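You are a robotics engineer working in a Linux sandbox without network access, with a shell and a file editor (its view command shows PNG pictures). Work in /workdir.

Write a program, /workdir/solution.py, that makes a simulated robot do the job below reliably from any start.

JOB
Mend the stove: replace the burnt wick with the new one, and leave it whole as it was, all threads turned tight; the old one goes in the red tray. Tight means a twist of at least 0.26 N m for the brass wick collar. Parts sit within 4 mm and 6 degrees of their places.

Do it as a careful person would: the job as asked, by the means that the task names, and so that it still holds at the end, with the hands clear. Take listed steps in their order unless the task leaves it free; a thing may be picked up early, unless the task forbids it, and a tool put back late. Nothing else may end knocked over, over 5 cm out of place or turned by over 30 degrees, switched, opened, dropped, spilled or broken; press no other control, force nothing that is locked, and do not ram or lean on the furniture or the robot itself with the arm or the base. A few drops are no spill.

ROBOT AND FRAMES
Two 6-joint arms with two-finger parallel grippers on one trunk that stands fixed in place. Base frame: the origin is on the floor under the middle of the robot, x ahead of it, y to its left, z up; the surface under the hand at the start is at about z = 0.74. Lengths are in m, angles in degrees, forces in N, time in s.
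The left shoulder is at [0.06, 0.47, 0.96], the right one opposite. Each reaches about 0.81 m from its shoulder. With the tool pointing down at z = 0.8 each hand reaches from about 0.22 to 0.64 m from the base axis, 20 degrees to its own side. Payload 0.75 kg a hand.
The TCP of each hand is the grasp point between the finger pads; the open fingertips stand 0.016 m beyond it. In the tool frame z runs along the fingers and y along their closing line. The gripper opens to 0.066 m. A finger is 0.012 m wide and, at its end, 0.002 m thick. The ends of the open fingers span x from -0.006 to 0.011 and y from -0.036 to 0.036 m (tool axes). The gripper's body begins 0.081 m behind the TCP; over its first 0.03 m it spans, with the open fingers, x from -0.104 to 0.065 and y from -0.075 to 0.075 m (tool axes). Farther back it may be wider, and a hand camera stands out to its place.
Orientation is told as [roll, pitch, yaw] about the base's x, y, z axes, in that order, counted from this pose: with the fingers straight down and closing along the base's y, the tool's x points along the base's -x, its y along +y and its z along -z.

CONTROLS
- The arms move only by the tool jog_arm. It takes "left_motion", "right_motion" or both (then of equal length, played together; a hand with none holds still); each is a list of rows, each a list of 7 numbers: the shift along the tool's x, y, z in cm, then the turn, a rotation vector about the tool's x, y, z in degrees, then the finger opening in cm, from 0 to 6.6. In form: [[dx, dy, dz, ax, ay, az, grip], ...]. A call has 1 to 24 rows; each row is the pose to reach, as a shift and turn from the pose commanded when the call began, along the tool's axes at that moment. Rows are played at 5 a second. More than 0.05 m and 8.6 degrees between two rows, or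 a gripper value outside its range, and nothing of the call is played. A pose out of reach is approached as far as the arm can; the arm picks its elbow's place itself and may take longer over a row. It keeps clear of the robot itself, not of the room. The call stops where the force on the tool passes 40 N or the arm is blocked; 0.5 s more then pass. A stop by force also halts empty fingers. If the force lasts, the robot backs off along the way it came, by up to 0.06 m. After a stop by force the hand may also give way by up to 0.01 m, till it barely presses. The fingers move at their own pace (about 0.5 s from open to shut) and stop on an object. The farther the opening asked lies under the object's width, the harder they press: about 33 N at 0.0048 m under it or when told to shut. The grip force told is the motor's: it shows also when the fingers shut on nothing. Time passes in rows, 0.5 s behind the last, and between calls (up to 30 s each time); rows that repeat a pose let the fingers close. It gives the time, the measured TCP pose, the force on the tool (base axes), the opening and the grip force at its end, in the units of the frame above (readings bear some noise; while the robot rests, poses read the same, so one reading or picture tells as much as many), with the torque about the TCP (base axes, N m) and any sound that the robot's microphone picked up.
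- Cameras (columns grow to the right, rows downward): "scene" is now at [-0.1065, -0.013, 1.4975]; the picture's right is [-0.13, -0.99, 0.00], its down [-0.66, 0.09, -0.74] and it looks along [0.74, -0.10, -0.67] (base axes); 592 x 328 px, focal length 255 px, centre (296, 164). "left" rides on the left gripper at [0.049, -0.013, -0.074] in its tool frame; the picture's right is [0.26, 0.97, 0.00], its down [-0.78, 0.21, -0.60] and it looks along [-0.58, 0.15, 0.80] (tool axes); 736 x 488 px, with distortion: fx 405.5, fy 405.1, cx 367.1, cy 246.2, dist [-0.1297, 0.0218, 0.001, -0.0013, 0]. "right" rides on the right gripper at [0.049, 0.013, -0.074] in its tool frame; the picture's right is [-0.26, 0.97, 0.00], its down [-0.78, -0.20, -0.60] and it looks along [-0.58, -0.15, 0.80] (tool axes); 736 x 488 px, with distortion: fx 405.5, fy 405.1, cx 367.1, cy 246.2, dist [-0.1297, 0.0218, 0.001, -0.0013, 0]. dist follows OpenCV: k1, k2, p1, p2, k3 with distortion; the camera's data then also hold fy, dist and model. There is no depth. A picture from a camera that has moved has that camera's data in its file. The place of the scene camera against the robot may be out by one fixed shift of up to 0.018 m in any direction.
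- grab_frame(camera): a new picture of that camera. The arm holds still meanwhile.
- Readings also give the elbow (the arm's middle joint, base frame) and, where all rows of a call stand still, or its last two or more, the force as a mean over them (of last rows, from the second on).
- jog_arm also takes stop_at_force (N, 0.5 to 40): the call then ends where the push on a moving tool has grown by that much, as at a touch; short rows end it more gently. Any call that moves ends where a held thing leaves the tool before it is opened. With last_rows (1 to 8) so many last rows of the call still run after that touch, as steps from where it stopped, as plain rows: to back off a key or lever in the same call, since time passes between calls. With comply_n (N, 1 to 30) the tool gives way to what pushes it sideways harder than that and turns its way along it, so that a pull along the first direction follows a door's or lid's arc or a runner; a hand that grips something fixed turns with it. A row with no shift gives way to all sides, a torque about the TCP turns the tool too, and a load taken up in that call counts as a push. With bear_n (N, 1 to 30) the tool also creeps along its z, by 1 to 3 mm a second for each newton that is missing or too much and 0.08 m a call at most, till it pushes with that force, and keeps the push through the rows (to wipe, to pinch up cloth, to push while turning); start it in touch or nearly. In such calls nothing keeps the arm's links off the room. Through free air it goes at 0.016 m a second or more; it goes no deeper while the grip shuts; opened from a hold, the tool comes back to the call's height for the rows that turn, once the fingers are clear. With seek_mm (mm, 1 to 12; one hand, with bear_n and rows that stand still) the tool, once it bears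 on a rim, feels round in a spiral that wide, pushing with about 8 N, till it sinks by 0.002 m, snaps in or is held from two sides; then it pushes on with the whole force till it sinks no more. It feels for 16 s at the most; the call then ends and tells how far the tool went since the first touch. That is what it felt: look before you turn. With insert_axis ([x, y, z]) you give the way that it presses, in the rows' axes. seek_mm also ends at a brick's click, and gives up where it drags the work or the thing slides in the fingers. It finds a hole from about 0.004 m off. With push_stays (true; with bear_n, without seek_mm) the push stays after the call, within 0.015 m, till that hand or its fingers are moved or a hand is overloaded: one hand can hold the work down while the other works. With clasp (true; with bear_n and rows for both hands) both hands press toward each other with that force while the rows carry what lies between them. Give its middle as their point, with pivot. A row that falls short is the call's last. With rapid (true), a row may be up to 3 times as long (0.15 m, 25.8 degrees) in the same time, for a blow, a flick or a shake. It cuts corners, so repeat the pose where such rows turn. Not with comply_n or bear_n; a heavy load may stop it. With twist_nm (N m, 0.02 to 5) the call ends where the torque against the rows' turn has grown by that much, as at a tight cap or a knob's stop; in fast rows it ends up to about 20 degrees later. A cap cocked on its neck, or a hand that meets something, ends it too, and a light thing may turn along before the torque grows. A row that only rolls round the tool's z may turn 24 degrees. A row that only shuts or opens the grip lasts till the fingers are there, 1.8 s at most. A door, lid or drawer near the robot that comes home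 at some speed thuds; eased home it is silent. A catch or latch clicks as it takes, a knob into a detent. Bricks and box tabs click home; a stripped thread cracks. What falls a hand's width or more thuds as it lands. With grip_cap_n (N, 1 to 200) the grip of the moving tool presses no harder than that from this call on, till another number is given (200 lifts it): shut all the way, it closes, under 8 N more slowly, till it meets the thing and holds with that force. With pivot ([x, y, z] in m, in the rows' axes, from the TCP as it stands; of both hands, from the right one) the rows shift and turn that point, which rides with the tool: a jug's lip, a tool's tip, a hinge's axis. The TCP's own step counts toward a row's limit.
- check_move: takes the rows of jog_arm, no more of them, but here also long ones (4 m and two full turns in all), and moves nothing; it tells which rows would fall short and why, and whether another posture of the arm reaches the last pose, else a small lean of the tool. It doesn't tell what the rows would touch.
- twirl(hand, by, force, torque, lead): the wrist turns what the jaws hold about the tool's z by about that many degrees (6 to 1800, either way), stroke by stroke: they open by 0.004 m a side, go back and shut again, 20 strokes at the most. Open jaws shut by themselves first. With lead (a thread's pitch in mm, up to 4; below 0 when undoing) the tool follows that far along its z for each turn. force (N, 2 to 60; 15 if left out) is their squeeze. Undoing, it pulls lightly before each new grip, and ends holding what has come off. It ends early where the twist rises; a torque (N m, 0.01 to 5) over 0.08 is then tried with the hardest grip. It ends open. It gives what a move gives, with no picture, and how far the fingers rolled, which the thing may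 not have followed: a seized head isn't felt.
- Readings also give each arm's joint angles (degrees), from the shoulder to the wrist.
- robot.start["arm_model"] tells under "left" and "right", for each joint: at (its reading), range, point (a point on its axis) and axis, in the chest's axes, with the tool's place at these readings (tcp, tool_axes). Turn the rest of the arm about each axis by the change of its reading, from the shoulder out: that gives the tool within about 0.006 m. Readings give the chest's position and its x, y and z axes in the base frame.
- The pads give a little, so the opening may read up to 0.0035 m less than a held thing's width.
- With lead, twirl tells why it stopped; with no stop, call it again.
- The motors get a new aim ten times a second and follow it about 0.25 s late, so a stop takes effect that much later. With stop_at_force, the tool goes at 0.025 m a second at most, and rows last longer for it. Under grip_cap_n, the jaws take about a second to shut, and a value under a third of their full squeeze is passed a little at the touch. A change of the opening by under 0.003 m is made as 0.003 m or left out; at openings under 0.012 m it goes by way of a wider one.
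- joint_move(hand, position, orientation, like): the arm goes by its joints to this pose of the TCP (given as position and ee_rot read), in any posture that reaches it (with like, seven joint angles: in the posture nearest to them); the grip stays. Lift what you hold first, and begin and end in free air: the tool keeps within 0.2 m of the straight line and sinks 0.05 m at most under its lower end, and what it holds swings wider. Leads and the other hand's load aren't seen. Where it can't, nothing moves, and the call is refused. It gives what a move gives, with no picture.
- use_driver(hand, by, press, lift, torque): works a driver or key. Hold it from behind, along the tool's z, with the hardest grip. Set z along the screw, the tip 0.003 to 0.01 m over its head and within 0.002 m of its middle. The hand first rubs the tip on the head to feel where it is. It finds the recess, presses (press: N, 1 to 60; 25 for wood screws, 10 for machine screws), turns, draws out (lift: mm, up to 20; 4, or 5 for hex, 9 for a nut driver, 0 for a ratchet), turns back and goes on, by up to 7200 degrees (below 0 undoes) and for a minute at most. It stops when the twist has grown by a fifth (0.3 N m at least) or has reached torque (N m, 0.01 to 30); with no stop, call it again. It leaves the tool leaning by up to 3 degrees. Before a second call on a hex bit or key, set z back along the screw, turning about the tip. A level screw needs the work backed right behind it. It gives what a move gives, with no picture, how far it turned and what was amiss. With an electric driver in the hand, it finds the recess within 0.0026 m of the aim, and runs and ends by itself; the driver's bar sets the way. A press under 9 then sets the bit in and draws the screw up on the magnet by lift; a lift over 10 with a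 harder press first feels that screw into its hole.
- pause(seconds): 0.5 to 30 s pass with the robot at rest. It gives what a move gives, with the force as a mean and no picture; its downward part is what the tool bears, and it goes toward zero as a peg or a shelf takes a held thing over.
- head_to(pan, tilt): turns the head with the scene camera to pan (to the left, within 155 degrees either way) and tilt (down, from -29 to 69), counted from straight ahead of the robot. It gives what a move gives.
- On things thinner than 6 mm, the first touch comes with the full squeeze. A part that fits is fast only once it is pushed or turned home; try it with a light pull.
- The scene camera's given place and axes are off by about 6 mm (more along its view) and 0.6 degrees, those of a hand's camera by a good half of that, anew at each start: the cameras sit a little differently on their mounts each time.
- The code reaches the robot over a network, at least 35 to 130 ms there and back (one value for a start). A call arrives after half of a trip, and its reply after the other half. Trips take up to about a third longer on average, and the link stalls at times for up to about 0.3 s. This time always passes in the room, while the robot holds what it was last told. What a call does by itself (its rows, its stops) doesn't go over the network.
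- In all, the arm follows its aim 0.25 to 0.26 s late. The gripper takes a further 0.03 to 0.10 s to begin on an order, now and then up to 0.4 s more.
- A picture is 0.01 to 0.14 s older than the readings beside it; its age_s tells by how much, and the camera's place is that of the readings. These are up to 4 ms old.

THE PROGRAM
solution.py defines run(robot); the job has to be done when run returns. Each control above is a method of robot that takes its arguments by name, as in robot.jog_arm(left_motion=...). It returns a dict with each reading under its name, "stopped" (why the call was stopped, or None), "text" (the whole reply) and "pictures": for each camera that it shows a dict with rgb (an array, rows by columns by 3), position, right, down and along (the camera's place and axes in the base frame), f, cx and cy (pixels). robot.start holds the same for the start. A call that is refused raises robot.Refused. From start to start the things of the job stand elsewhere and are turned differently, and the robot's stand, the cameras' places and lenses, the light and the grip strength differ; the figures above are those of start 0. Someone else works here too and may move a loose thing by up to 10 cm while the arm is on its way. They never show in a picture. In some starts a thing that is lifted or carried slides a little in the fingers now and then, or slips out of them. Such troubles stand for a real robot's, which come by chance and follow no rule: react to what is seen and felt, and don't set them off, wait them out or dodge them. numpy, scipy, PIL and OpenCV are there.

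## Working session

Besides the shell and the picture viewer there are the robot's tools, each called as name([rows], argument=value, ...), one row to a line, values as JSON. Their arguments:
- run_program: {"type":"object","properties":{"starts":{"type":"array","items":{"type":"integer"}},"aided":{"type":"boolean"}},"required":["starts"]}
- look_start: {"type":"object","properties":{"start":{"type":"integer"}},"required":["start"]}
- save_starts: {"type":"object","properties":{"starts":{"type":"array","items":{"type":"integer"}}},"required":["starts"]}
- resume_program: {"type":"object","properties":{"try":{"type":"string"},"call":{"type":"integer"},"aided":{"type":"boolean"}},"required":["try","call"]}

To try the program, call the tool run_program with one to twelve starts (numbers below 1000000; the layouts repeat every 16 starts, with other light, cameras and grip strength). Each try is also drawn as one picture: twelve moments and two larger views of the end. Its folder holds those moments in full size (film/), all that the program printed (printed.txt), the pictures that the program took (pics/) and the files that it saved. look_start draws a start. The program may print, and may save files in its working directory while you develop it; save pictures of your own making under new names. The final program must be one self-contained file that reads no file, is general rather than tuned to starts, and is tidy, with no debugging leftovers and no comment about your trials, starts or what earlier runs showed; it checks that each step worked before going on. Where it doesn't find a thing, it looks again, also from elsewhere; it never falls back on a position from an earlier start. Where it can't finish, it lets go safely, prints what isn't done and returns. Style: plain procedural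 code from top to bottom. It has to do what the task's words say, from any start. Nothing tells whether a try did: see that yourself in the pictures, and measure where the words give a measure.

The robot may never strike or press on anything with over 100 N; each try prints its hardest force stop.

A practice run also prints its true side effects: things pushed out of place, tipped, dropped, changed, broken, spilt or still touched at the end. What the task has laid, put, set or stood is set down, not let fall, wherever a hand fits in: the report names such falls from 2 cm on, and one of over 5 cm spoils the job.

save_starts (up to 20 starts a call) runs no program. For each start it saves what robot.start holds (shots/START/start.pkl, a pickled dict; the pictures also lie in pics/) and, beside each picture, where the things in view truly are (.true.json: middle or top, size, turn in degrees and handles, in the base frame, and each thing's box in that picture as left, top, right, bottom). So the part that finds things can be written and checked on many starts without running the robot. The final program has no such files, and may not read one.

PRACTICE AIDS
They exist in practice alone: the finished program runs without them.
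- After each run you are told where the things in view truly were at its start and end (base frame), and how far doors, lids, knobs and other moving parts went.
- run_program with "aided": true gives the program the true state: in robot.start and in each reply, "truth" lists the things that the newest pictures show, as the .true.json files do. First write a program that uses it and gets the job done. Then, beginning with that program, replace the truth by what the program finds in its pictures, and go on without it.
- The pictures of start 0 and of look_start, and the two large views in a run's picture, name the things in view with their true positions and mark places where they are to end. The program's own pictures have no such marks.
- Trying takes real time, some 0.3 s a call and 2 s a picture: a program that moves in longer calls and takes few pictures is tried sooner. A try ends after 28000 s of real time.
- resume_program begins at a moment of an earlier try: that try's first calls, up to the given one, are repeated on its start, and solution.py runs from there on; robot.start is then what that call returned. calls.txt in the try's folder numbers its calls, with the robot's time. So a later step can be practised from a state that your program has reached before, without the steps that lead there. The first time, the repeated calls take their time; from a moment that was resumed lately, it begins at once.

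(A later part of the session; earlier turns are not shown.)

```bash
cd /workdir; cat dev/kin.py dev/ctl.py
```

```text
# ---------------------------------------------------------------- arm model

def arm_chain(start, hand):
    """The six joints' axes and the tool's pose at one set of joint angles, in the base frame."""
    model = start['arm_model'][hand]
    chest = pose(start['chest position'], Rotation.from_matrix(np.transpose(start['chest axes'])).as_matrix())
    real = [k for k, axis in enumerate(model['axis']) if norm(axis) > 0.5]
    tool = pose(model['tcp'], Rotation.from_matrix(np.transpose(model['tool_axes'])).as_matrix())
    return dict(real=real, at=np.array(model['at'])[real], range=np.array(model['range'])[real],
                points=apply(chest, np.array(model['point'])[real]),
                axes=unit(np.array(model['axis'])[real]) @ chest[:3, :3].T, tool=chest @ tool)


def forward(chain, angles):
    """The tool's pose at these joint angles, with each joint's point and axis there."""
    turns = Rotation.from_rotvec(chain['axes'] * (angles - chain['at'])[:, None], degrees=True).as_matrix()
    frame, points, axes = np.eye(4), [], []
    for point, axis, turn in zip(chain['points'], chain['axes'], turns):
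        points.append(apply(frame, point))
        axes.append(frame[:3, :3] @ axis)
        frame = frame @ pose(point - turn @ point, turn)
    return frame @ chain['tool'], np.array(points), np.array(axes)


def gap_between(frame, goal):
    """Shift (m) and turn (degrees) that take frame to goal, in the base's axes."""
    return goal[:3, 3] - frame[:3, 3], turn_of(goal @ inv(frame))


def inverse(chain, goal, angles):
    """Joint angles near the given ones that put the tool at goal; None if there are none."""
    angles = np.array(angles, float)
    for _ in range(60):
        tool, points, axes = forward(chain, angles)
        shift, turn = gap_between(tool, goal)
        if norm(shift) < 2e-5 and norm(turn) < 0.01:
            return angles
        slopes = np.c_[np.cross(axes, tool[:3, 3] - points), 0.2 * axes].T
        step = np.degrees(np.linalg.solve(slopes.T @ slopes + 1e-6 * np.eye(6),
                                          slopes.T @ np.r_[shift, 0.2 * np.radians(turn)]))
        angles += step * min(1, 15 / np.abs(step).max())
        angles[2] = max(angles[2], STRAIGHT_ELBOW)
    return None
# ---------------------------------------------------------------- moving

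DOWN = np.diag([-1.0, 1.0, -1.0])                       # the tool's axes with the fingers straight down
STRAIGHT_ELBOW = 13.0
FRICTION = np.array([0.30, 0.65, 0.35, 0.12, 0.15, 0.15])   # degrees by which a moving joint trails its command
OPEN = 6.6

world = SimpleNamespace()


class Trouble(Exception):
    """A step that did not work."""


def read_pose(reply, hand):
    return pose(reply[hand + '_position'], Rotation.from_euler('xyz', reply[hand + '_ee_rot'], degrees=True).as_matrix() @ DOWN)


def camera_pose(picture):
    axes = np.transpose([picture['right'], picture['down'], picture['along']])
    return pose(picture['position'], Rotation.from_matrix(axes).as_matrix())


def new_arm(start, hand):
    arm = SimpleNamespace(name=hand, chain=arm_chain(start, hand), offsets=np.zeros(6), shift=np.zeros(3),
                          opening=OPEN, trim=np.zeros(6), held=[],
                          mount=inv(read_pose(start, hand)) @ camera_pose(start['pictures'][hand]))
    arm.mount[:3, 3] = 0.0486, -0.013 if hand == 'left' else 0.013, -0.0743
    take_reading(arm, start)
    rebase(arm)
    return arm


def take_reading(arm, reply):
    """Notes the joint angles (refined by the finer pose reading), the finger gap and the force."""
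    angles = np.array(reply[arm.name + '_joint angles'])[arm.chain['real']]
    tool, points, axes = forward(arm.chain, angles)
    shift, turn = gap_between(tool, read_pose(reply, arm.name))
    slopes = np.c_[np.cross(axes, tool[:3, 3] - points), 0.5 * axes].T
    arm.angles = angles + np.degrees(np.linalg.solve(slopes.T @ slopes + 0.2 * np.eye(6),
                                                     slopes.T @ np.r_[shift, 0.5 * np.radians(turn)]))
    arm.gap = reply[arm.name + '_finger_gap']
    arm.force = np.array(reply[arm.name + '_force'])
    arm.torque = np.array(reply[arm.name + '_ft_torque'])


def sag(arm, angles):
    """Degrees by which each joint's command has to lead it against gravity."""
    tool, points, axes = forward(arm.chain, angles)
    levers = np.cross(tool[:3, 3] - points, [0, 0, 1.0])
    return (levers * axes).sum(1) * np.array([0, 2.1, 1.7, 1.5, 1.5, 0]) + arm.trim


def rebase(arm):
    """After a move that the robot ended by itself, takes the command to be where the arm rests."""
    arm.trim = np.zeros(6)
    arm.command = arm.angles + sag(arm, arm.angles)
    arm.aim = arm.angles.copy()


def call(control, **arguments):
    reply = getattr(world.robot, control)(**arguments)
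    for arm in world.arms.values():
        take_reading(arm, reply)
    return reply


def tool_at(arm, angles):
    return pose(arm.shift) @ forward(arm.chain, angles + arm.offsets)[0]


def tool(arm):
    """Where the tool truly is, by the calibrated arm model."""
    return tool_at(arm, arm.angles)


def angles_for(arm, goal, near=None):
    """The joint readings that put the tool at goal, or None if it is out of comfortable reach."""
    near = arm.aim if near is None else near
    angles = inverse(arm.chain, pose(-arm.shift) @ goal, near + arm.offsets)
    if angles is None:
        return None
    angles = angles - arm.offsets
    low, high = arm.chain['range'].T
    inside = np.all((angles > low + 3) & (angles < high - 3))
    return angles if inside and angles[2] > 19 and angles[4] < 119 else None


def play(arm, commands, **options):
    """Sends joint commands as rows of jog_arm; gives the last reply."""
    for first in range(0, len(commands), 24):
        chunk = commands[first:first + 24]
        origin = inv(forward(arm.chain, arm.command)[0])
        steps = [origin @ forward(arm.chain, angles)[0] for angles in chunk]
        rows = [np.r_[100 * step[:3, 3], turn_of(step), arm.opening].tolist() for step in steps]
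        reply = call('jog_arm', **{arm.name + '_motion': rows}, **options)
        arm.command = chunk[-1]
        if reply['stopped'] or any('out of reach' in key for key in reply):
            rebase(arm)
            break
    return reply


def route(arm, goals, step, near=None):
    """Joint angles along straight lines through the goals, `step` metres a row; None if out of reach."""
    path = [arm.aim if near is None else near]
    for goal in goals:
        here = tool_at(arm, path[-1])
        shift, turn = gap_between(here, goal)
        count = int(max(1, np.ceil(norm(shift) / step), np.ceil(norm(turn) / min(7, 280 * step))))
        for k in np.arange(1, count + 1) / count:
            path.append(angles_for(arm, pose(here[:3, 3] + k * shift, pose(turn=k * turn)[:3, :3] @ here[:3, :3]), path[-1]))
            if path[-1] is None:
                return None


def follow(arm, path, **options):
    """Plays a joint path, leading each joint by its friction, and leaves the command mid-way in the dead band."""
    heading = np.clip(np.diff(np.vstack([arm.angles, path[1:]]), axis=0) / 0.08, -1, 1)
    commands = [angles + sag(arm, angles) + FRICTION * way for angles, way in zip(path[1:], heading)]
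    rest = path[-1] + sag(arm, path[-1])
    way = np.where(heading[-1] < 0, -1, 1)
    commands += [rest + FRICTION * way * k for k in (1, 1, -0.9, -0.9, 0)]
    arm.aim = path[-1]
    return play(arm, commands, **options)


def move(arm, *goals, step=0.025, within=None, **options):
    """Straight moves of the tool; with `within` (m) it corrects itself till it is that close."""
    path = route(arm, goals, step)
    if path is None:
        raise Trouble(f'the {arm.name} hand cannot reach {np.round(goals[-1][:3, 3], 3)}')
    reply = follow(arm, path, **options)
    for _ in range(5 if within else 0):
        shift, turn = gap_between(tool(arm), goals[-1])
        if reply['stopped'] or norm(shift) + 0.05 * np.radians(norm(turn)) < within:
            break
        arm.trim += 0.8 * (path[-1] - arm.angles)
        reply = follow(arm, path[[-1, -1]])
    return reply


def roll(arm, degrees, step=20.0, **options):
    """Turns the wrist alone, anticlockwise seen from behind the hand."""
    count = int(np.ceil(abs(degrees) / step))
    rows = [[0, 0, 0, 0, 0, -degrees * k / count, arm.opening] for k in range(1, count + 1)]
    reply = call('jog_arm', **{arm.name + '_motion': rows}, **options)
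    arm.command, arm.aim = (angles + [0, 0, 0, 0, 0, degrees] for angles in (arm.command, arm.aim))
    if reply['stopped']:
        rebase(arm)
    return reply


def set_fingers(arm, opening, force=200):
    arm.opening = opening
    return play(arm, [arm.command] * 4, grip_cap_n=force)


def hand_pose(position, yaw=0.0, lean=0.0, spin=0.0):
    """Tool pose with the fingers leaning forward by `lean` toward the heading `yaw`, spun about themselves."""
    return pose(position, Rotation.from_euler('ZYZ', [yaw, -lean, spin], degrees=True).as_matrix() @ DOWN)


def heading_to(arm, place):
    """The direction (degrees) from the arm's shoulder to a place."""
    away = np.asarray(place)[:2] - arm.chain['points'][1][:2]
    return np.degrees(np.arctan2(away[1], away[0]))


def viewing_pose(arm, target, distance, elevation, yaw):
    """Tool pose from which the hand camera looks at target, heading `yaw` and down by `elevation`."""
    axes = Rotation.from_euler('ZY', [yaw, elevation], degrees=True).as_matrix() @ [[0, 0, 1], [1, 0, 0], [0, 1, 0]]
    return pose(target - distance * axes[:, 2], axes) @ inv(arm.mount)


# ---------------------------------------------------------------- hand cameras

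def finger_cover(gap, margin=1.0):
    """Solids, in the tool's frame, that take in all of the fingers that the hand camera can see."""
    m = margin
    wedge = [(8 + m, -m, 16 + m), (-2 - m, -m, 16 + m), (8 + m, 1.7 + m, 16 + m), (-2 - m, 1.7 + m, 16 + m),
             (-20 - m, -m, -70), (-20 - m, 30, -70), (19.5 + m, 26 + m, -40), (19.5 + m, -m, -40), (19.5, 30, -70)]
    knuckle = [(x, y, z) for x, z in ((18, -34), (24 + m, -38), (27.5 + m, -45), (26 + m, -53), (18, -70), (5, -70))
               for y in (3 - m, 26 + m)]
    return [hull([(x, side * y, z) for x, y, z in corners], 'unknown', pose((0, side * gap / 2, 0)))
            for side in (1, -1) for corners in (wedge, knuckle)]


def finger_tips(gap):
    """The exact shape of the fingers' ends, in the tool's frame."""
    tip = [(7.9, 0, 16), (-1.9, 0, 16), (7.9, 1.7, 16), (-1.9, 1.7, 16),
           (14.5, 0, -16), (-8.6, 0, -16), (14.5, 15.2, -16), (-8.6, 15.2, -16)]
    shaft = [(15.5, -1, -14), (-9.6, -1, -14), (15.5, 16, -14), (-9.6, 16, -14), (30, -1, -60), (-20, -1, -60), (30, 36, -60), (-20, 36, -60)]
    return [[hull([(x, side * y, z) for x, y, z in corners], colour, pose((0, side * gap / 2, 0))) for side in (1, -1)]
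            for corners, colour in ((tip, 'black'), (shaft, 'unknown'))]


def look(arm):
    """A picture of the hand camera, with its pose and what hides parts of it."""
    view = prepare(world.robot.grab_frame(camera=arm.name)['pictures'][arm.name])
    view.update(pose=tool(arm) @ arm.mount, angles=arm.angles.copy(), cover=moved(inv(arm.mount), finger_cover(arm.gap)))
    return view


def calibrate_mount(arm):
    """Finds the camera's place on the hand from the open fingers in its picture."""
    view = look(arm)
    tool_seen = inv(arm.mount)
    tips, shafts = (moved(tool_seen, solids) for solids in finger_tips(arm.gap))
    best = None
    for depth in (-0.005, 0, 0.005):
        start = pose((0, 0, depth))
        result = fit(view, moved(start, tips), moved(start, shafts), np.array([0, 0, -1.0]),
                     freedoms(np.eye(4), 0.003, 0.3), tool_seen[:3, 3])
        if best is None or result['share'] > best[0]:
            best = result['share'], inv(result['motion'] @ start @ tool_seen)
    if best[0] < 0.4:
        return False
    arm.mount = best[1]
    return True


def locate(view, solids, frame, free, others=(), tries=3):
    """Fits solids that lie near `frame`; `free` are twists in the base frame. Gives the fit, with the new frame."""
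    camera = inv(view['pose'])
    axes, origin = camera[:3, :3], camera[:3, 3]
    spins = free[:, 3:] @ axes.T
    twists = np.c_[free[:, :3] @ axes.T + np.cross(origin, spins), spins]
    result = fit(view, moved(camera @ frame, solids), view['cover'] + moved(camera, list(others)),
                 axes[:, 2], twists, (camera @ frame)[:3, 3], tries)
    result['frame'] = view['pose'] @ result['motion'] @ camera @ frame
    return result


def calibrate_arm(arm, sightings, stove):
    """Joint offsets and the stove's pose that best explain the stove's poses seen from the hand camera."""
    def unpack(x):
        return x[:6], x[6:9], pose(stove[:3, 3] + x[9:12], (0, 0, x[12])) @ pose(turn=stove[:3, :3])

    def misses(x):
        offsets, shift, place = unpack(x)
        out, drift = [offsets / (0.5, 0.5, 0.5, 3, 3, 3), [(place[2, 3] - TABLE) / 0.003]], []
        for angles, seen in sightings:
            true_tool = pose(shift) @ forward(arm.chain, angles + offsets)[0]
            gap, turn = gap_between(true_tool @ arm.mount @ seen, place)
            out += [gap / 0.0007, turn / (0.2, 0.2, 0.3)]
            drift.append(true_tool[:3, 3] - forward(arm.chain, angles)[0][:3, 3])
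        return np.concatenate(out + [np.mean(drift, 0) / 0.004])

    solution = least_squares(misses, np.zeros(13), loss='soft_l1', f_scale=2, x_scale=[1] * 6 + [0.003] * 6 + [1])
    arm.offsets, arm.shift, place = unpack(solution.x)
    return place, np.sqrt(np.mean(solution.fun ** 2))
```

```bash
cd /workdir; cat dev/parts.py dev/dbg.py dev/tools.py dev/mock.py dev/show.py
```

```text
# ---------------------------------------------------------------- the stove's parts (mm, z up from the tank's foot)

TABLE = 0.74
TANK = [turned((80, 9, 'green'), (86, 12, 'cream'), (86, 16, 'green'), (85, 17, 'green'), (85, 45, 'green'), (81.3, 52, 'green'), (74, 55, 'green'),
               (63.7, 55, 'green'), (63.7, 63, 'green'), (0, 63)),
        turned((0, 105.3, 'brass'), (10.8, 105.3, 'brass'), (10.8, 109.3, 'brass'), (0, 109.3), at=pose((0, 0, 0.0384), (0, -90, 0))),
        turned((0, -7.5, 'brass'), (11.8, -7.5, 'brass'), (11.8, 0, 'brass'), (0, 0),
               at=pose(turn=(0, 0, -55.2)) @ pose((-0.0983, 0, 0.0467), (0, -60, 0)))]
TUBE = [turned((25.4, 63, 'brass'), (25.4, 73.3, 'brass'), (24, 75, 'brass'), (15.3, 75, 'brass'), (15.3, 115.3, 'brass'),
               (12.7, 118, 'brass'), (10, 118, 'brass'), (8.4, 116.5, 'pit'), (8.4, 90, 'pit'), (0, 90))]
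OLD_WICK = [turned((23.6, 75, 'steel'), (23.6, 80.3, 'steel'), (19.8, 80.3, 'brown'), (19.8, 111.3, 'black'), (19.8, 121, 'black'),
                   (16.3, 121, 'black'), (16.3, 75, 'steel'), (23.6, 75))]
NEW_WICK = [turned((23.6, 75, 'iron'), (23.6, 80.3, 'steel'), (19.9, 80.3, 'white'), (19.9, 121, 'white'),
                   (16.3, 121, 'steel'), (16.3, 75, 'steel'), (23.6, 75))]
COLLAR = [turned((29, 64, 'brass'), (29, 85, 'brass'), (24.2, 85.8, 'brass'), (24.2, 115, 'brass'), (20.9, 115, 'brown'),
                 (20.9, 82, 'brown'), (26, 82, 'brown'), (26, 64, 'brass'), (29, 64))]
SPREADER = [turned((0, 100.3, 'iron'), (7.4, 100.3, 'iron'), (7.4, 118, 'iron'), (13.4, 118, 'black'), (13.4, 131, 'iron'),
                   (22.5, 131, 'iron'), (22.5, 138, 'iron'), (12, 139.4, 'iron'), (0, 140))]
CONE = [turned((40, 63, 'steel'), (29, 120, 'steel'), (29.1, 145.3, 'steel'), (17.8, 145.3, 'pit'), (17.8, 143, 'pit'),
               (27, 143, 'pit'), (27, 120, 'pit'), (38, 63, 'steel'), (40, 63))]
CHIMNEY = [turned((69.1, 56, 'green'), (69.1, 60.6, 'cream'), (69.1, 141.5, 'green'), (69.1, 145.4, 'cream'), (68, 152, 'cream'),
                  (38, 152, 'black'), (38, 163, 'black'), (30, 163, 'black'), (30, 150, 'unknown'), (0, 150))] + [
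    box((-6.6, 6.6), (side * 66, side * 101.7), (107, 126.7), 'black') for side in (1, -1)]
PLATE = [turned((38.4, 152, 'green'), (82, 152, 'green'), (82, 172, 'green'), (76.1, 172, 'green'), (76.1, 159, 'green'),
                (38.4, 159, 'green'), (38.4, 152))]
REST = [turned((75, 159, 'black'), (75, 166.2, 'black'), (64.2, 166.2, 'black'), (64.2, 159))] + [
    box((18.5, 73.4), (-3.2, 3.2), (166.2, 187), 'black', pose(turn=(0, 0, 45 + 90 * k))) for k in range(4)]
import pickle, time, os
np.set_printoptions(precision=4,suppress=True,linewidth=200)
def P(*a): open('dbg.txt','a').write(' '.join(str(x) for x in a)+'\n')
DBG=SimpleNamespace(n=0,calls=0,views=[],t=0,truth=None)
def fmt(T): return f"{(T[:3,3]*1000).round(1)} {turn_of(T).round(1)}"
def fmtt(T): return f"{(T[:3,3]*1000).round(1)} {Rotation.from_matrix(T[:3,:3]@DOWN).as_euler('xyz',degrees=True).round(1)}"
class Spy:
    def __init__(s,r): s.r=r;s.start=r.start;s.Refused=r.Refused
    def __getattr__(s,k):
        def f(**kw):
            t0=time.time();r=getattr(s.r,k)(**kw);DBG.calls+=1;open('times.txt','a').write(f"{DBG.calls} {k} {time.time()-t0:.2f} {r.get('time_s',DBG.t)-DBG.t:.2f} {time.time():.1f}\n")
            if 'time_s' in r: DBG.t=r['time_s']
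            if r.get('truth'): DBG.truth={x['name']:x for x in r['truth']}
            ex={a:b for a,b in r.items() if not a.startswith(('left_','right_','chest','head pan','time_s','text','pictures','truth','stopped','taken','stops so')) and 'joints allow' not in a}
            if r.get('stopped') or ex: P('  #',DBG.calls,k,'stopped:',r.get('stopped'),ex)
            return r
        return f
_look=look
def look(arm,tag=''):
    v=_look(arm);DBG.n+=1;v['id']=DBG.n
    os.makedirs('v',exist_ok=True)
    pickle.dump(dict(pic=dict(rgb=v['rgb'].astype('uint8'),f=v['focal'][0],fy=v['focal'][1],cx=v['centre'][0],cy=v['centre'][1],dist=v['dist']),pose=v['pose'],angles=v['angles'],mount=arm.mount,gap=arm.gap,hand=arm.name,tag=tag,truth=DBG.truth,call=DBG.calls,stove=getattr(world,'stove',None)),open(f'v/{DBG.n:03d}.pkl','wb'))
    P('  look',DBG.n,arm.name,tag,'call',DBG.calls,'t',DBG.t)
    return v
def status(arm,tag=''):
    s,t=gap_between(tool_at(arm,arm.aim),tool(arm))
    P(tag,'call',DBG.calls,'t',DBG.t,fmtt(tool(arm)),'err',(s*1000).round(1),t.round(1),'F',arm.force,'gap',arm.gap,'trim',arm.trim.round(2))
def tr(*names):
    for n,x in (DBG.truth or {}).items():
        if any(k in n for k in names): P('   truth',n,x.get('centre'),'size',x.get('size'),'yaw',x.get('yaw'),'tilt',x.get('tilt'),x.get('foot_top_z'))
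def save_state(tag):
    pickle.dump({k:v for k,v in vars(world).items() if k!='robot'},open(f'state_{tag}.pkl','wb'));P('STATE',tag,'call',DBG.calls)
def load_state(robot,path,calls=0):
    for k,v in pickle.load(open(path,'rb')).items(): setattr(world,k,v)
    world.robot=Spy(robot);DBG.calls=calls

_follow=follow
def follow(arm,path,**o):
    a0=arm.angles.copy();r=_follow(arm,path,**o)
    open('follow.txt','a').write(f"{DBG.calls} {arm.name[0]} n={len(path)} last={np.round(path[-1]-(a0 if len(path)==2 else path[-2]),2)} err={np.round(arm.angles-path[-1],2)} lag={np.round(arm.command-arm.angles,2)} q={np.round(arm.angles,0)}\n")
    return r
def at(r,ang,z,base=None):
    base=world.stove if base is None else base
    return apply(base,[r*np.cos(np.radians(ang)),r*np.sin(np.radians(ang)),z])
def up(T,dz): return pose([0,0,dz])@T
import pickle,sys,time
exec(open('/workdir/dev/head.py').read());exec(open('/workdir/dev/vis.py').read());exec(open('/workdir/dev/kin.py').read());STRAIGHT_ELBOW=13.
np.set_printoptions(precision=4,suppress=True,linewidth=170)
R0=np.diag([-1.,1.,-1.])
def rot(rpy): return Rotation.from_euler('xyz',rpy,degrees=True).as_matrix()@R0
def campose(p):
    u,_,vt=np.linalg.svd(np.array([p['right'],p['down'],p['along']]).T);return pose(p['position'],u@vt)
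MOUNT={'left':pose([0.0486,-0.013,-0.0743],Rotation.from_matrix([[0.2559,-0.7758,-0.5767],[0.9667,0.2053,0.1528],[0,-0.5966,0.8025]]).as_matrix()),
'right':pose([0.0486,0.013,-0.0743],Rotation.from_matrix([[-0.2559,-0.7758,-0.5767],[0.9667,-0.2053,-0.1528],[0,-0.5966,0.8025]]).as_matrix())}
def finger_cover(gap,m=1.0):
    out=[]
    for s in(1,-1):
        at=pose([0,s*gap/2,0])
        out.append(hull([(x,s*y,z) for x,y,z in [(8+m,-m,16+m),(-2-m,-m,16+m),(8+m,1.7+m,16+m),(-2-m,1.7+m,16+m),(-20-m,-m,-70),(-20-m,30,-70),(19.5+m,26+m,-40),(19.5+m,5-m,-40),(10,-m,-70),(19.5,30,-70)]],'unknown',at))
        out.append(hull([(x,s*y,z) for x,z in [(18,-34),(24+m,-38),(27.5+m,-45),(26+m,-53),(18,-70),(5,-70)] for y in (4.5-m,26+m)],'unknown',at))
    return out
def overlay(view,solids,others,up,img=None,scale=2,col=(255,0,255),gamma=0.7,gap=4):
    if img is None: img=cv2.resize((255*(view['rgb']/255)**gamma).astype('uint8'),None,fx=scale,fy=scale,interpolation=cv2.INTER_CUBIC)
    if solids:
        pts,n,st=visible_edges(view,solids,others,up,gap)
        for u in project(view,pts): cv2.circle(img,tuple(np.round(((u+0.5)*scale-0.5)*16).astype(int)),12,col,-1,cv2.LINE_AA,4)
    return img
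def sheet(imgs,out,cols=2):
    h=max(i.shape[0] for i in imgs);w=max(i.shape[1] for i in imgs);rows=(len(imgs)+cols-1)//cols
    W=np.zeros((h*rows,w*cols,3),'uint8')
    for k,i in enumerate(imgs): W[(k//cols)*h:(k//cols)*h+i.shape[0],(k%cols)*w:(k%cols)*w+i.shape[1]]=i
    cv2.imwrite(out,W[...,::-1])
def autocrop(img,view,solids,scale=2,pad=20):
    u=project(view,np.vstack([edge_points(s,0.02)[0] for s in solids]));lo=np.maximum((u.min(0)-pad)*scale,0).astype(int);hi=((u.max(0)+pad)*scale).astype(int)
    return img[lo[1]:hi[1],lo[0]:hi[0]]
from scipy.spatial import cKDTree
MOUNTS=pickle.load(open('/workdir/dev/mounts.pkl','rb'))
def mount_of(start,h):
    c=MOUNTS[(start,h)];return pose(MOUNT[h][:3,3]+c[:3]/1000+[0.003,0,0],MOUNT[h][:3,:3]@pose(turn=c[3:])[:3,:3])
def bundle(views,model,G,names,reaches,sig=3.0,verbose=True):
    """views: dicts with v, O (object->camera), oth, [model]; refines G[names] and every O"""
    G0=dict(G);n=len(names)
    for reach in reaches:
        H=np.eye(n)/sig**2;b=np.array([G0[k]-G[k] for k in names])/sig**2;keep=[];sh=[]
        mods={}
        for w in views:
            m=w.get('model',model)
            if m not in mods: mods[m]=[m(G)]+[m(dict(G,**{k:G[k]+0.002})) for k in names]
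            ms=mods[m];v,O=w['v'],w['O'];sp=7/v['focal'][0]
            allp=lambda s:np.vstack([edge_points(x,sp)[0] for x in moved(O,s)])
            pts,nr,st=visible_edges(v,moved(O,ms[0]),w['oth'],w.get('up',O[:3,2]));A=allp(ms[0]);idx=cKDTree(A).query(pts)[1];u=project(v,pts)
            Jg=np.zeros((len(pts),n))
            for j in range(n):
                B=allp(ms[j+1])
                if len(B)==len(A): Jg[:,j]=np.clip(((project(v,B[idx])-u)*nr).sum(1)/0.002,-8,8)
            free=freedoms(O,0.01,5);Jp=np.einsum('nak,na->nk',image_motion(v,pts,free),nr)
            off=np.linspace(-reach,reach,2*int(max(2*reach,6))+1)
            pr=response(v,'coarse' if reach>7 else 'fine',u[:,None]+off[:,None]*nr[:,None],nr,st)
            pk=np.where((pr[:,1:-1]>=pr[:,:-2])&(pr[:,1:-1]>pr[:,2:]),pr[:,1:-1],0);be=(np.sqrt(np.maximum(pk,0))*np.exp(-.5*(off[1:-1]/reach)**2)).argmax(1);r=np.arange(len(pts))
            a0,a1,a2=(pr[r,be+k] for k in range(3));miss=off[be+1]+np.clip(.5*(a0-a2)/np.minimum(a0-2*a1+a2,-1e-6),-1,1)*(off[1]-off[0])
            s=np.clip((pk[r,be]-.03)/.15,0,1);wd=max(0.7,reach/2);W=s/(1+(miss/wd)**2)**2/4
            Hpp=Jp.T@(W[:,None]*Jp)+np.eye(6);Hpg=Jp.T@(W[:,None]*Jg);bp=Jp.T@(W*miss);Hi=inv(Hpp)
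            H+=Jg.T@(W[:,None]*Jg)-Hpg.T@Hi@Hpg;b+=Jg.T@(W*miss)-Hpg.T@Hi@bp;keep.append((Hi,Hpg,bp,free));w['share']=(s*np.exp(-.5*miss**2)).mean();sh.append(w['share'])
        d=np.linalg.solve(H,b) if n else np.zeros(0)
        for k,x in zip(names,d):G[k]+=x
        for w,(Hi,Hpg,bp,free) in zip(views,keep): w['O']=displacement(free,Hi@(bp-Hpg@d),w['O'][:3,3])@w['O']
        if verbose: print(reach,np.mean(sh).round(3),end='; ',flush=True)
    sd=np.sqrt(np.diag(inv(H)))
    print();print(', '.join(f'{k}={G[k]:.1f}'+('?' if s>0.5 else '') for k,s in zip(names,sd)))
exec(open('/workdir/dev/ctl.py').read());TABLE=0.74
def loadview(run,i):
    d=pickle.load(open(f'/workdir/runs/{run}/v/{i:03d}.pkl','rb'));v=prepare(d['pic']);v.update({k:d[k] for k in d if k!='pic'});v['cover']=moved(inv(d['mount']),finger_cover(d['gap']));return v
def show(run,ids,out='pics/m.png',cols=2,gamma=0.75,scale=1.0):
    ims=[]
    for i in ids:
        d=pickle.load(open(f'/workdir/runs/{run}/v/{i:03d}.pkl','rb'));im=np.ascontiguousarray((255*(d['pic']['rgb']/255)**gamma).astype('uint8')[::-1,::-1])
        im=cv2.resize(im,None,fx=scale,fy=scale,interpolation=cv2.INTER_AREA if scale<1 else cv2.INTER_CUBIC)
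        cv2.putText(im,f"{i} {d['hand']} {d['tag']}",(4,14),0,0.5,(255,255,0),1);ims.append(im)
    sheet(ims,out,cols)
def triangulate(obs,upright=True):
    """obs: [(view,(u,v))] -> point in base frame"""
    A=np.zeros((3,3));b=np.zeros(3)
    for v,p in obs:
        p=(735-p[0],487-p[1]) if upright else p
        d=v['pose'][:3,:3]@unit(rays_through(v,[p])[0]);M=np.eye(3)-np.outer(d,d);A+=M;b+=M@v['pose'][:3,3]
    return np.linalg.solve(A,b)
import sys,pickle,os,runpy,numpy as np
from scipy.spatial.transform import Rotation
def make(ns,start):
    class Robot:
        class Refused(Exception): pass
        def __init__(s): s.start=start;s.t=0
        def reply(s):
            r=dict(stopped=None,text='',time_s=round(s.t,1),pictures=start['pictures'])
            for h,a in ns['world'].arms.items():
                T=ns['forward'](a.chain,a.aim)[0];q=np.zeros(7);q[a.chain['real']]=a.aim
                r.update({h+'_position':T[:3,3],h+'_ee_rot':Rotation.from_matrix(T[:3,:3]@ns['DOWN']).as_euler('xyz',degrees=True),h+'_joint angles':q,h+'_finger_gap':a.opening/100,h+'_force':[0,0,0],h+'_ft_torque':[0,0,0]})
            return r
        def __getattr__(s,k):
            def f(**kw):
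                for m in('left_motion','right_motion'):
                    if m in kw: s.t+=0.6+0.2*len(kw[m])
                return s.reply()
            return f
    return Robot()
os.makedirs('/tmp/mock',exist_ok=True);os.chdir('/tmp/mock');os.system('rm -f *.txt')
ns={};exec(compile(open('/workdir/solution.py').read(),'solution.py','exec'),ns)
r=make(ns,pickle.load(open(f'/workdir/shots/{sys.argv[1] if len(sys.argv)>1 else 0}/start.pkl','rb')));ns['run'](r);print('mock ok, sim time',r.t)
exec(open('/workdir/dev/tools.py').read())
show(sys.argv[1],[int(a) for a in sys.argv[4:]],cols=int(sys.argv[2]),scale=float(sys.argv[3]))
```

```bash
cd /workdir; for f in e5 e6 e7 e8 e9 e10 e11; do echo "#### $f"; cat dev/$f.py; done
```

```text
#### e5
def setup(robot):
    world.robot=Spy(robot)
    world.arms={h:new_arm(robot.start,h) for h in('left','right')}
    L,R=world.arms['left'],world.arms['right']
    T={x['name']:x for x in robot.start['truth']}
    stove=pose([*T['stove chimney']['centre'][:2],TABLE]);c=stove[:3,3]
    move(R,hand_pose([0.33,-0.25,1.03],20));
    move(L,hand_pose([0.33,c[1]+0.25,1.03]),hand_pose([0.36,c[1]+0.3,0.90],0,-10));P(calibrate_mount(L),fmt(L.mount))
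    P(calibrate_mount(R),fmt(R.mount))
    move(L,hand_pose([0.33,c[1]+0.25,1.03]))
    sight=[];az=heading_to(L,c)
    for d,el,yaw in [(0.30,45,az-35),(0.28,60,az),(0.30,38,az),(0.30,48,az+35)]:
        move(L,viewing_pose(L,c+[0,0,0.11],d,el,yaw));status(L);v=look(L,'cal')
        r=locate(v,TANK+CHIMNEY+PLATE+REST,stove,freedoms(v['pose'],0.008,3));P(r['share'],r['count'],fmt(r['frame']))
        sight.append((L.angles.copy(),inv(v['pose'])@r['frame']))
    world.stove,rms=calibrate_arm(L,sight,stove);P('cal',rms,L.offsets,L.shift,fmt(world.stove))
    move(R,viewing_pose(R,c+[0,0,0.14],0.33,22,70));look(R,'watch')
def at(r,ang,z,base=None):
    base=world.stove if base is None else base
    return apply(base,[r*np.cos(np.radians(ang)),r*np.sin(np.radians(ang)),z])
def up(T,dz): return pose([0,0,dz])@T
def run(robot):
    setup(robot);L,R=world.arms['left'],world.arms['right'];c=world.stove[:3,3]
    save_state('cal')
    g=hand_pose(at(0.032,135,0.184),-45)
    set_fingers(L,3.0)
    move(L,up(g,0.04),within=0.001);status(L,'above');look(L,'above rest')
    move(L,g,step=0.01,within=0.001);status(L,'at');look(R,'at rest')
    set_fingers(L,0);status(L,'shut')
    move(L,up(g,0.04),step=0.01);status(L,'lifted');look(L,'lifted');look(R,'lifted');tr('rest','plate')
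    D=pose([0.50-c[0],0.52,0])
    move(L,up(D@g,0.04),up(D@g,-0.14));status(L,'over');look(L,'over table');tr('rest')
    move(L,up(D@g,-0.160),step=0.005);status(L,'down')
    set_fingers(L,3.0);move(L,up(D@g,-0.05));set_fingers(L,6.6);look(L,'parked');tr('rest')
    move(L,up(D@g,0.05))
    az=heading_to(L,c)
    move(L,viewing_pose(L,c+[0,0,0.13],0.26,55,az));look(L,'plate on')
    save_state('rest')
    g=hand_pose(at(0.079,az+180,0.177),az-90)
    set_fingers(L,3.0)
    move(L,up(g,0.04),within=0.001);status(L,'above');look(L,'above plate')
    move(L,g,step=0.01,within=0.001);status(L,'at');look(R,'at plate')
    set_fingers(L,0);status(L,'shut')
    move(L,up(g,0.04),step=0.01);status(L,'lifted');look(L,'lifted');look(R,'lifted');tr('chimney','plate')
    save_state('platelift')
#### e6
def run(robot):
    load_state(robot,'/workdir/runs/007_start0/state_platelift.pkl',60)
    L,R=world.arms['left'],world.arms['right'];c=world.stove[:3,3];az=heading_to(L,c)
    g=hand_pose(at(0.079,az+180,0.177),az-90)
    def carry(p):
        return pose([p[0],p[1],c[2]],[0,0,heading_to(L,p)-az])@pose(-c)
    D=carry([0.345,c[1]+0.53])
    move(L,up(D@g,0.04),up(D@g,-0.135));status(L,'over');look(L,'over table');tr('plate')
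    move(L,up(D@g,-0.152),step=0.005);status(L,'down')
    set_fingers(L,3.0);L.opening=6.6;move(L,up(D@g,-0.05));look(L,'parked');tr('plate')
    move(L,up(D@g,0.05),viewing_pose(L,c+[0,0,0.13],0.24,55,az));look(L,'chimney on');look(R,'chimney')
    save_state('plate')
    g=hand_pose(at(0.034,az+180,0.169),az-90)@pose([-0.003,0,0])
    L.opening=3.0
    move(L,up(g,0.03),within=0.001);status(L,'above')
    move(L,g,step=0.01,within=0.001);status(L,'at')
    set_fingers(L,0);status(L,'shut')
    move(L,up(g,0.03),step=0.01);status(L,'lifted');look(L,'lifted');look(R,'lifted');tr('chimney','cone')
    back=pose(-0.015*np.array([np.cos(np.radians(az)),np.sin(np.radians(az)),0]))
    move(L,up(back@g,0.06),up(back@g,0.115),step=0.01);status(L,'lifted');look(L,'lifted');look(R,'lifted');tr('chimney','cone')
    D=carry([0.55,c[1]+0.30])
    move(L,up(D@back@g,0.115),up(D@g,-0.035));status(L,'over');look(L,'over table');tr('chimney')
    move(L,up(D@g,-0.056),step=0.005);status(L,'down')
    set_fingers(L,3.0);L.opening=6.6;move(L,up(D@g,0.06));look(L,'parked');tr('chimney')
    save_state('chimney')
    look(R,'cone')
    for d,el,yaw in [(0.2,65,az),(0.22,45,az-20),(0.24,28,az)]:
        move(L,viewing_pose(L,c+[0,0,0.09],d,el,yaw));look(L,'cone');tr('cone','tank','collar','spread','wick')
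    save_state('cone')
#### e7
def run(robot):
    load_state(robot,'/workdir/runs/009_start0/state_cone.pkl',97)
    L,R=world.arms['left'],world.arms['right'];c=world.stove[:3,3];az=heading_to(L,c)
    def carry(p):
        return pose([p[0],p[1],c[2]],[0,0,heading_to(L,p)-az])@pose(-c)
    g=hand_pose(at(0,0,0.142),az,15)@pose([-0.003,0,0])
    move(L,up(g,0.04),within=0.001);status(L,'above');look(L,'above cone')
    move(L,g,step=0.01,within=0.001);status(L,'at')
    set_fingers(L,0,15);status(L,'shut')
    move(L,up(g,0.03),step=0.01);status(L,'lifted');look(L,'lifted');look(R,'lifted');tr('cone','spread')
    move(L,up(g,0.095),step=0.01);status(L,'lifted');look(L,'lifted');look(R,'lifted');tr('cone','spread')
    D=carry([0.41,c[1]+0.26])
    move(L,up(D@g,0.095),up(D@g,-0.045));status(L,'over');look(L,'over table');tr('cone')
    move(L,up(D@g,-0.063),step=0.005);status(L,'down')
    set_fingers(L,6.6);move(L,up(D@g,0.06));look(L,'parked');tr('cone')
    move(R,viewing_pose(R,c+[0,0,0.10],0.24,18,60));look(R,'spreader')
    for d,el,yaw in [(0.19,60,az),(0.19,42,az-25),(0.19,22,az)]:
        move(L,viewing_pose(L,c+[0,0,0.10],d,el,yaw));look(L,'spreader');tr('cone','tank','collar','spread','wick')
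    save_state('spreader')
#### e8
def run(robot):
    load_state(robot,'/workdir/runs/007_start0/state_platelift.pkl',60)
    L,R=world.arms['left'],world.arms['right'];c=world.stove[:3,3];az=heading_to(L,c)
    g=hand_pose(at(0.079,az+180,0.177),az-90)
    def carry(p):
        return pose([p[0],p[1],c[2]],[0,0,heading_to(L,p)-az])@pose(-c)
    D=carry([0.345,c[1]+0.53])
    move(L,up(D@g,0.04),up(D@g,-0.135));status(L,'over');look(L,'over table');tr('plate')
    move(L,up(D@g,-0.152),step=0.005);status(L,'down')
    set_fingers(L,3.0);L.opening=6.6;move(L,up(D@g,-0.05));look(L,'parked');tr('plate')
    move(L,up(D@g,0.05),viewing_pose(L,c+[0,0,0.13],0.24,55,az));look(L,'chimney on');look(R,'chimney')
    save_state('plate')
    g=hand_pose(at(0.034,az+180,0.169),az-90)@pose([-0.003,0,0])
    L.opening=3.0
    move(L,up(g,0.03),within=0.001);status(L,'above')
    move(L,g,step=0.01,within=0.001);status(L,'at')
    set_fingers(L,0);status(L,'shut')
    move(L,up(g,0.03),step=0.01);status(L,'lifted');look(L,'lifted');look(R,'lifted');tr('chimney','cone')
    back=pose(-0.015*np.array([np.cos(np.radians(az)),np.sin(np.radians(az)),0]))
    move(L,up(back@g,0.06),up(back@g,0.115),step=0.01);status(L,'lifted');look(L,'lifted');look(R,'lifted');tr('chimney','cone')
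    D=carry([0.55,c[1]+0.30])
    move(L,up(D@back@g,0.115),up(D@g,-0.035));status(L,'over');look(L,'over table');tr('chimney')
    move(L,up(D@g,-0.056),step=0.005);status(L,'down')
    set_fingers(L,3.0);L.opening=6.6;move(L,up(D@g,0.06));look(L,'parked');tr('chimney')
    save_state('chimney')
    g=hand_pose(at(0,0,0.142),az,15)@pose([-0.003,0,0])
    move(L,up(g,0.04),within=0.001);status(L,'above');look(L,'above cone')
    move(L,g,step=0.01,within=0.001);status(L,'at')
    set_fingers(L,0,15);status(L,'shut')
    move(L,up(g,0.03),step=0.01);status(L,'lifted');look(L,'lifted');look(R,'lifted');tr('cone','spread')
    move(L,up(g,0.095),step=0.01);status(L,'lifted');look(L,'lifted');look(R,'lifted');tr('cone','spread')
    D=carry([0.41,c[1]+0.26])
    move(L,up(D@g,0.095),up(D@g,-0.045));status(L,'over');look(L,'over table');tr('cone')
    move(L,up(D@g,-0.063),step=0.005);status(L,'down')
    set_fingers(L,6.6);move(L,up(D@g,0.06));look(L,'parked');tr('cone')
    move(R,viewing_pose(R,c+[0,0,0.10],0.24,18,60));look(R,'spreader')
    for d,el,yaw in [(0.19,60,az),(0.19,42,az-25),(0.19,22,az)]:
        move(L,viewing_pose(L,c+[0,0,0.10],d,el,yaw));look(L,'spreader');tr('cone','tank','collar','spread','wick')
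    save_state('spreader')
#### e9
def run(robot):
    load_state(robot,'/workdir/runs/013_start0/state_spreader.pkl',121)
    L,R=world.arms['left'],world.arms['right'];c=world.stove[:3,3];az=heading_to(L,c)
    P(robot.start['time_s'],robot.start['left_position'])
    def carry(p):
        return pose([p[0],p[1],c[2]],[0,0,heading_to(L,p)-az])@pose(-c)
    g=hand_pose(at(0,0,0.140),az,10)@pose([-0.003,0,0])
    L.opening=6.0
    move(L,up(g,0.035),within=0.001);status(L,'above')
    move(L,g,step=0.01,within=0.0015);status(L,'at')
    set_fingers(L,0,15);status(L,'shut')
    move(L,up(g,0.045),step=0.01);status(L,'lifted');look(L,'lifted');look(R,'lifted');tr('spread','wick')
    D=carry([0.40,c[1]+0.15])
    move(L,up(D@g,0.045),up(D@g,-0.085));status(L,'over');look(L,'over table');tr('spread')
    move(L,up(D@g,-0.100),step=0.005);status(L,'down')
    set_fingers(L,6.0);move(L,up(D@g,-0.03));look(L,'parked');tr('spread')
    L.opening=6.6
    move(L,up(D@g,0.04),viewing_pose(L,c+[0,0,0.10],0.18,56,az));look(L,'collar');look(R,'collar')
    save_state('collar')
    g=hand_pose(at(0,0,0.108),az)
    L.opening=6.0
    move(L,up(g,0.04),within=0.001);status(L,'above')
    move(L,g,step=0.01,within=0.001);status(L,'at');look(L,'at collar');look(R,'at collar')
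    save_state('atcollar')
    for k in range(3):
        r=call('twirl',hand='left',by=-180,force=30,lead=-2);P(r['text']);rebase(L);status(L,'twirled');look(L,'twirled');look(R,'twirled');tr('collar','wick','tank')
#### e10
def run(robot):
    load_state(robot,'/workdir/runs/014_start0/state_atcollar.pkl',152)
    L,R=world.arms['left'],world.arms['right'];c=world.stove[:3,3];az=heading_to(L,c)
    P(robot.start['time_s'],robot.start['left_position'],L.chain['range'])
    def st(tag=''): P(tag,DBG.calls,DBG.t,'J6',L.angles[5].round(2),'lag',(L.command-L.angles)[5].round(2),'T',L.torque,'F',L.force,'p',(tool(L)[:3,3]*1000).round(1),'gap',L.gap)
    def see(): look(R,'');tr('collar','burnt','tank')
    roll(L,-160-L.aim[5]);st('back')
    roll(L,5);st('free');roll(L,5);st('free');roll(L,-5);st('free');roll(L,-5);st('free')
    set_fingers(L,0);st('shut');see()
    for k in range(8): roll(L,2);st()
    see()
    for k in range(4): roll(L,20);st()
    see()
    P('tighten')
    roll(L,-70,10);st()
    for k in range(16):
        roll(L,-2.5);st()
        if k%4==3: see()
    P('undo')
    roll(L,160-L.aim[5],15);st();see()
    for k in range(3):
        set_fingers(L,6.0);roll(L,-320);st('back');set_fingers(L,0)
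        for j in range(4): roll(L,80,15);st();see()
    save_state('undone')
    g=tool_at(L,L.aim)
    move(L,up(g,0.006),step=0.005);status(L,'pull');see()
#### e11
def restove(L,v,solids,others=()):
    r=locate(v,solids,world.stove,freedoms(world.stove,(0.004,0.004,0.001),(0.3,0.3,4)),others);P('stove',r['share'],r['count'],fmt(r['frame']))
    f=r['frame'];world.stove=pose(f[:3,3],(0,0,turn_of(f)[2]))
def run(robot):
    load_state(robot,'/workdir/runs/015_start0/state_undone.pkl',229)
    L,R=world.arms['left'],world.arms['right'];c=world.stove[:3,3];az=heading_to(L,c)
    P(robot.start['time_s'],robot.start['left_position'])
    rebase(L);L.opening=0
    roll(L,-L.aim[5]);status(L,'back')
    roll(L,160);status(L,'undo')
    g=tool(L);g=hand_pose(g[:3,3],az+160)
    move(L,up(g,0.02),step=0.005);status(L,'pull');look(R,'');tr('collar','burnt','tank')
    roll(L,-160);g=hand_pose(g[:3,3],az)
    move(L,up(g,0.04),up(g,0.058)@pose(turn=(0,-4,0)),step=0.005);status(L,'pull');look(L,'collar');look(R,'');tr('collar','burnt','tank')
    def carry(p):
        return pose([p[0],p[1],c[2]],[0,0,heading_to(L,p)-az])@pose(-c)
    D=carry([0.31,c[1]+0.17])
    move(L,up(D@g,0.058)@pose(turn=(0,-4,0)),up(D@g,-0.055));status(L,'over');look(L,'over table');tr('collar')
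    move(L,up(D@g,-0.070),step=0.005);status(L,'down')
    set_fingers(L,6.6);move(L,up(D@g,0.0));look(L,'parked');tr('collar')
    move(L,up(D@g,0.06))
    look(R,'wick')
    for d,el,yaw in [(0.19,22,az),(0.19,42,az-25),(0.18,57,az)]:
        move(L,viewing_pose(L,c+[0,0,0.10],d,el,yaw));v=look(L,'wick');tr('tank','wick')
    restove(L,v,TANK,OLD_WICK);c=world.stove[:3,3]
    save_state('wick')
    g=hand_pose(at(0,0,0.115),az,10)@pose([-0.003,0,0])
    L.opening=5.5
    move(L,up(g,0.035),within=0.001);status(L,'above')
    move(L,g,step=0.01,within=0.0015);status(L,'at')
    set_fingers(L,0,10);status(L,'shut')
    for dz in (0.005,0.015,0.03,0.055):
        move(L,up(g,dz),step=0.005);status(L,'lifted');look(R,'');tr('burnt','tank')
    look(L,'wick held')
    D=carry([0.30,c[1]+0.06])
    move(L,up(D@g,0.055),up(D@g,-0.060));status(L,'over');look(L,'over table');tr('burnt')
    move(L,up(D@g,-0.075),step=0.005);status(L,'down')
    set_fingers(L,6.6);move(L,up(D@g,0.0));look(L,'parked');tr('burnt')
    move(L,up(D@g,0.06))
    look(R,'tube')
    for d,el,yaw in [(0.19,22,az),(0.19,42,az-25),(0.18,57,az)]:
        move(L,viewing_pose(L,c+[0,0,0.10],d,el,yaw));v=look(L,'tube');tr('tank','wick')
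    save_state('tube')
```

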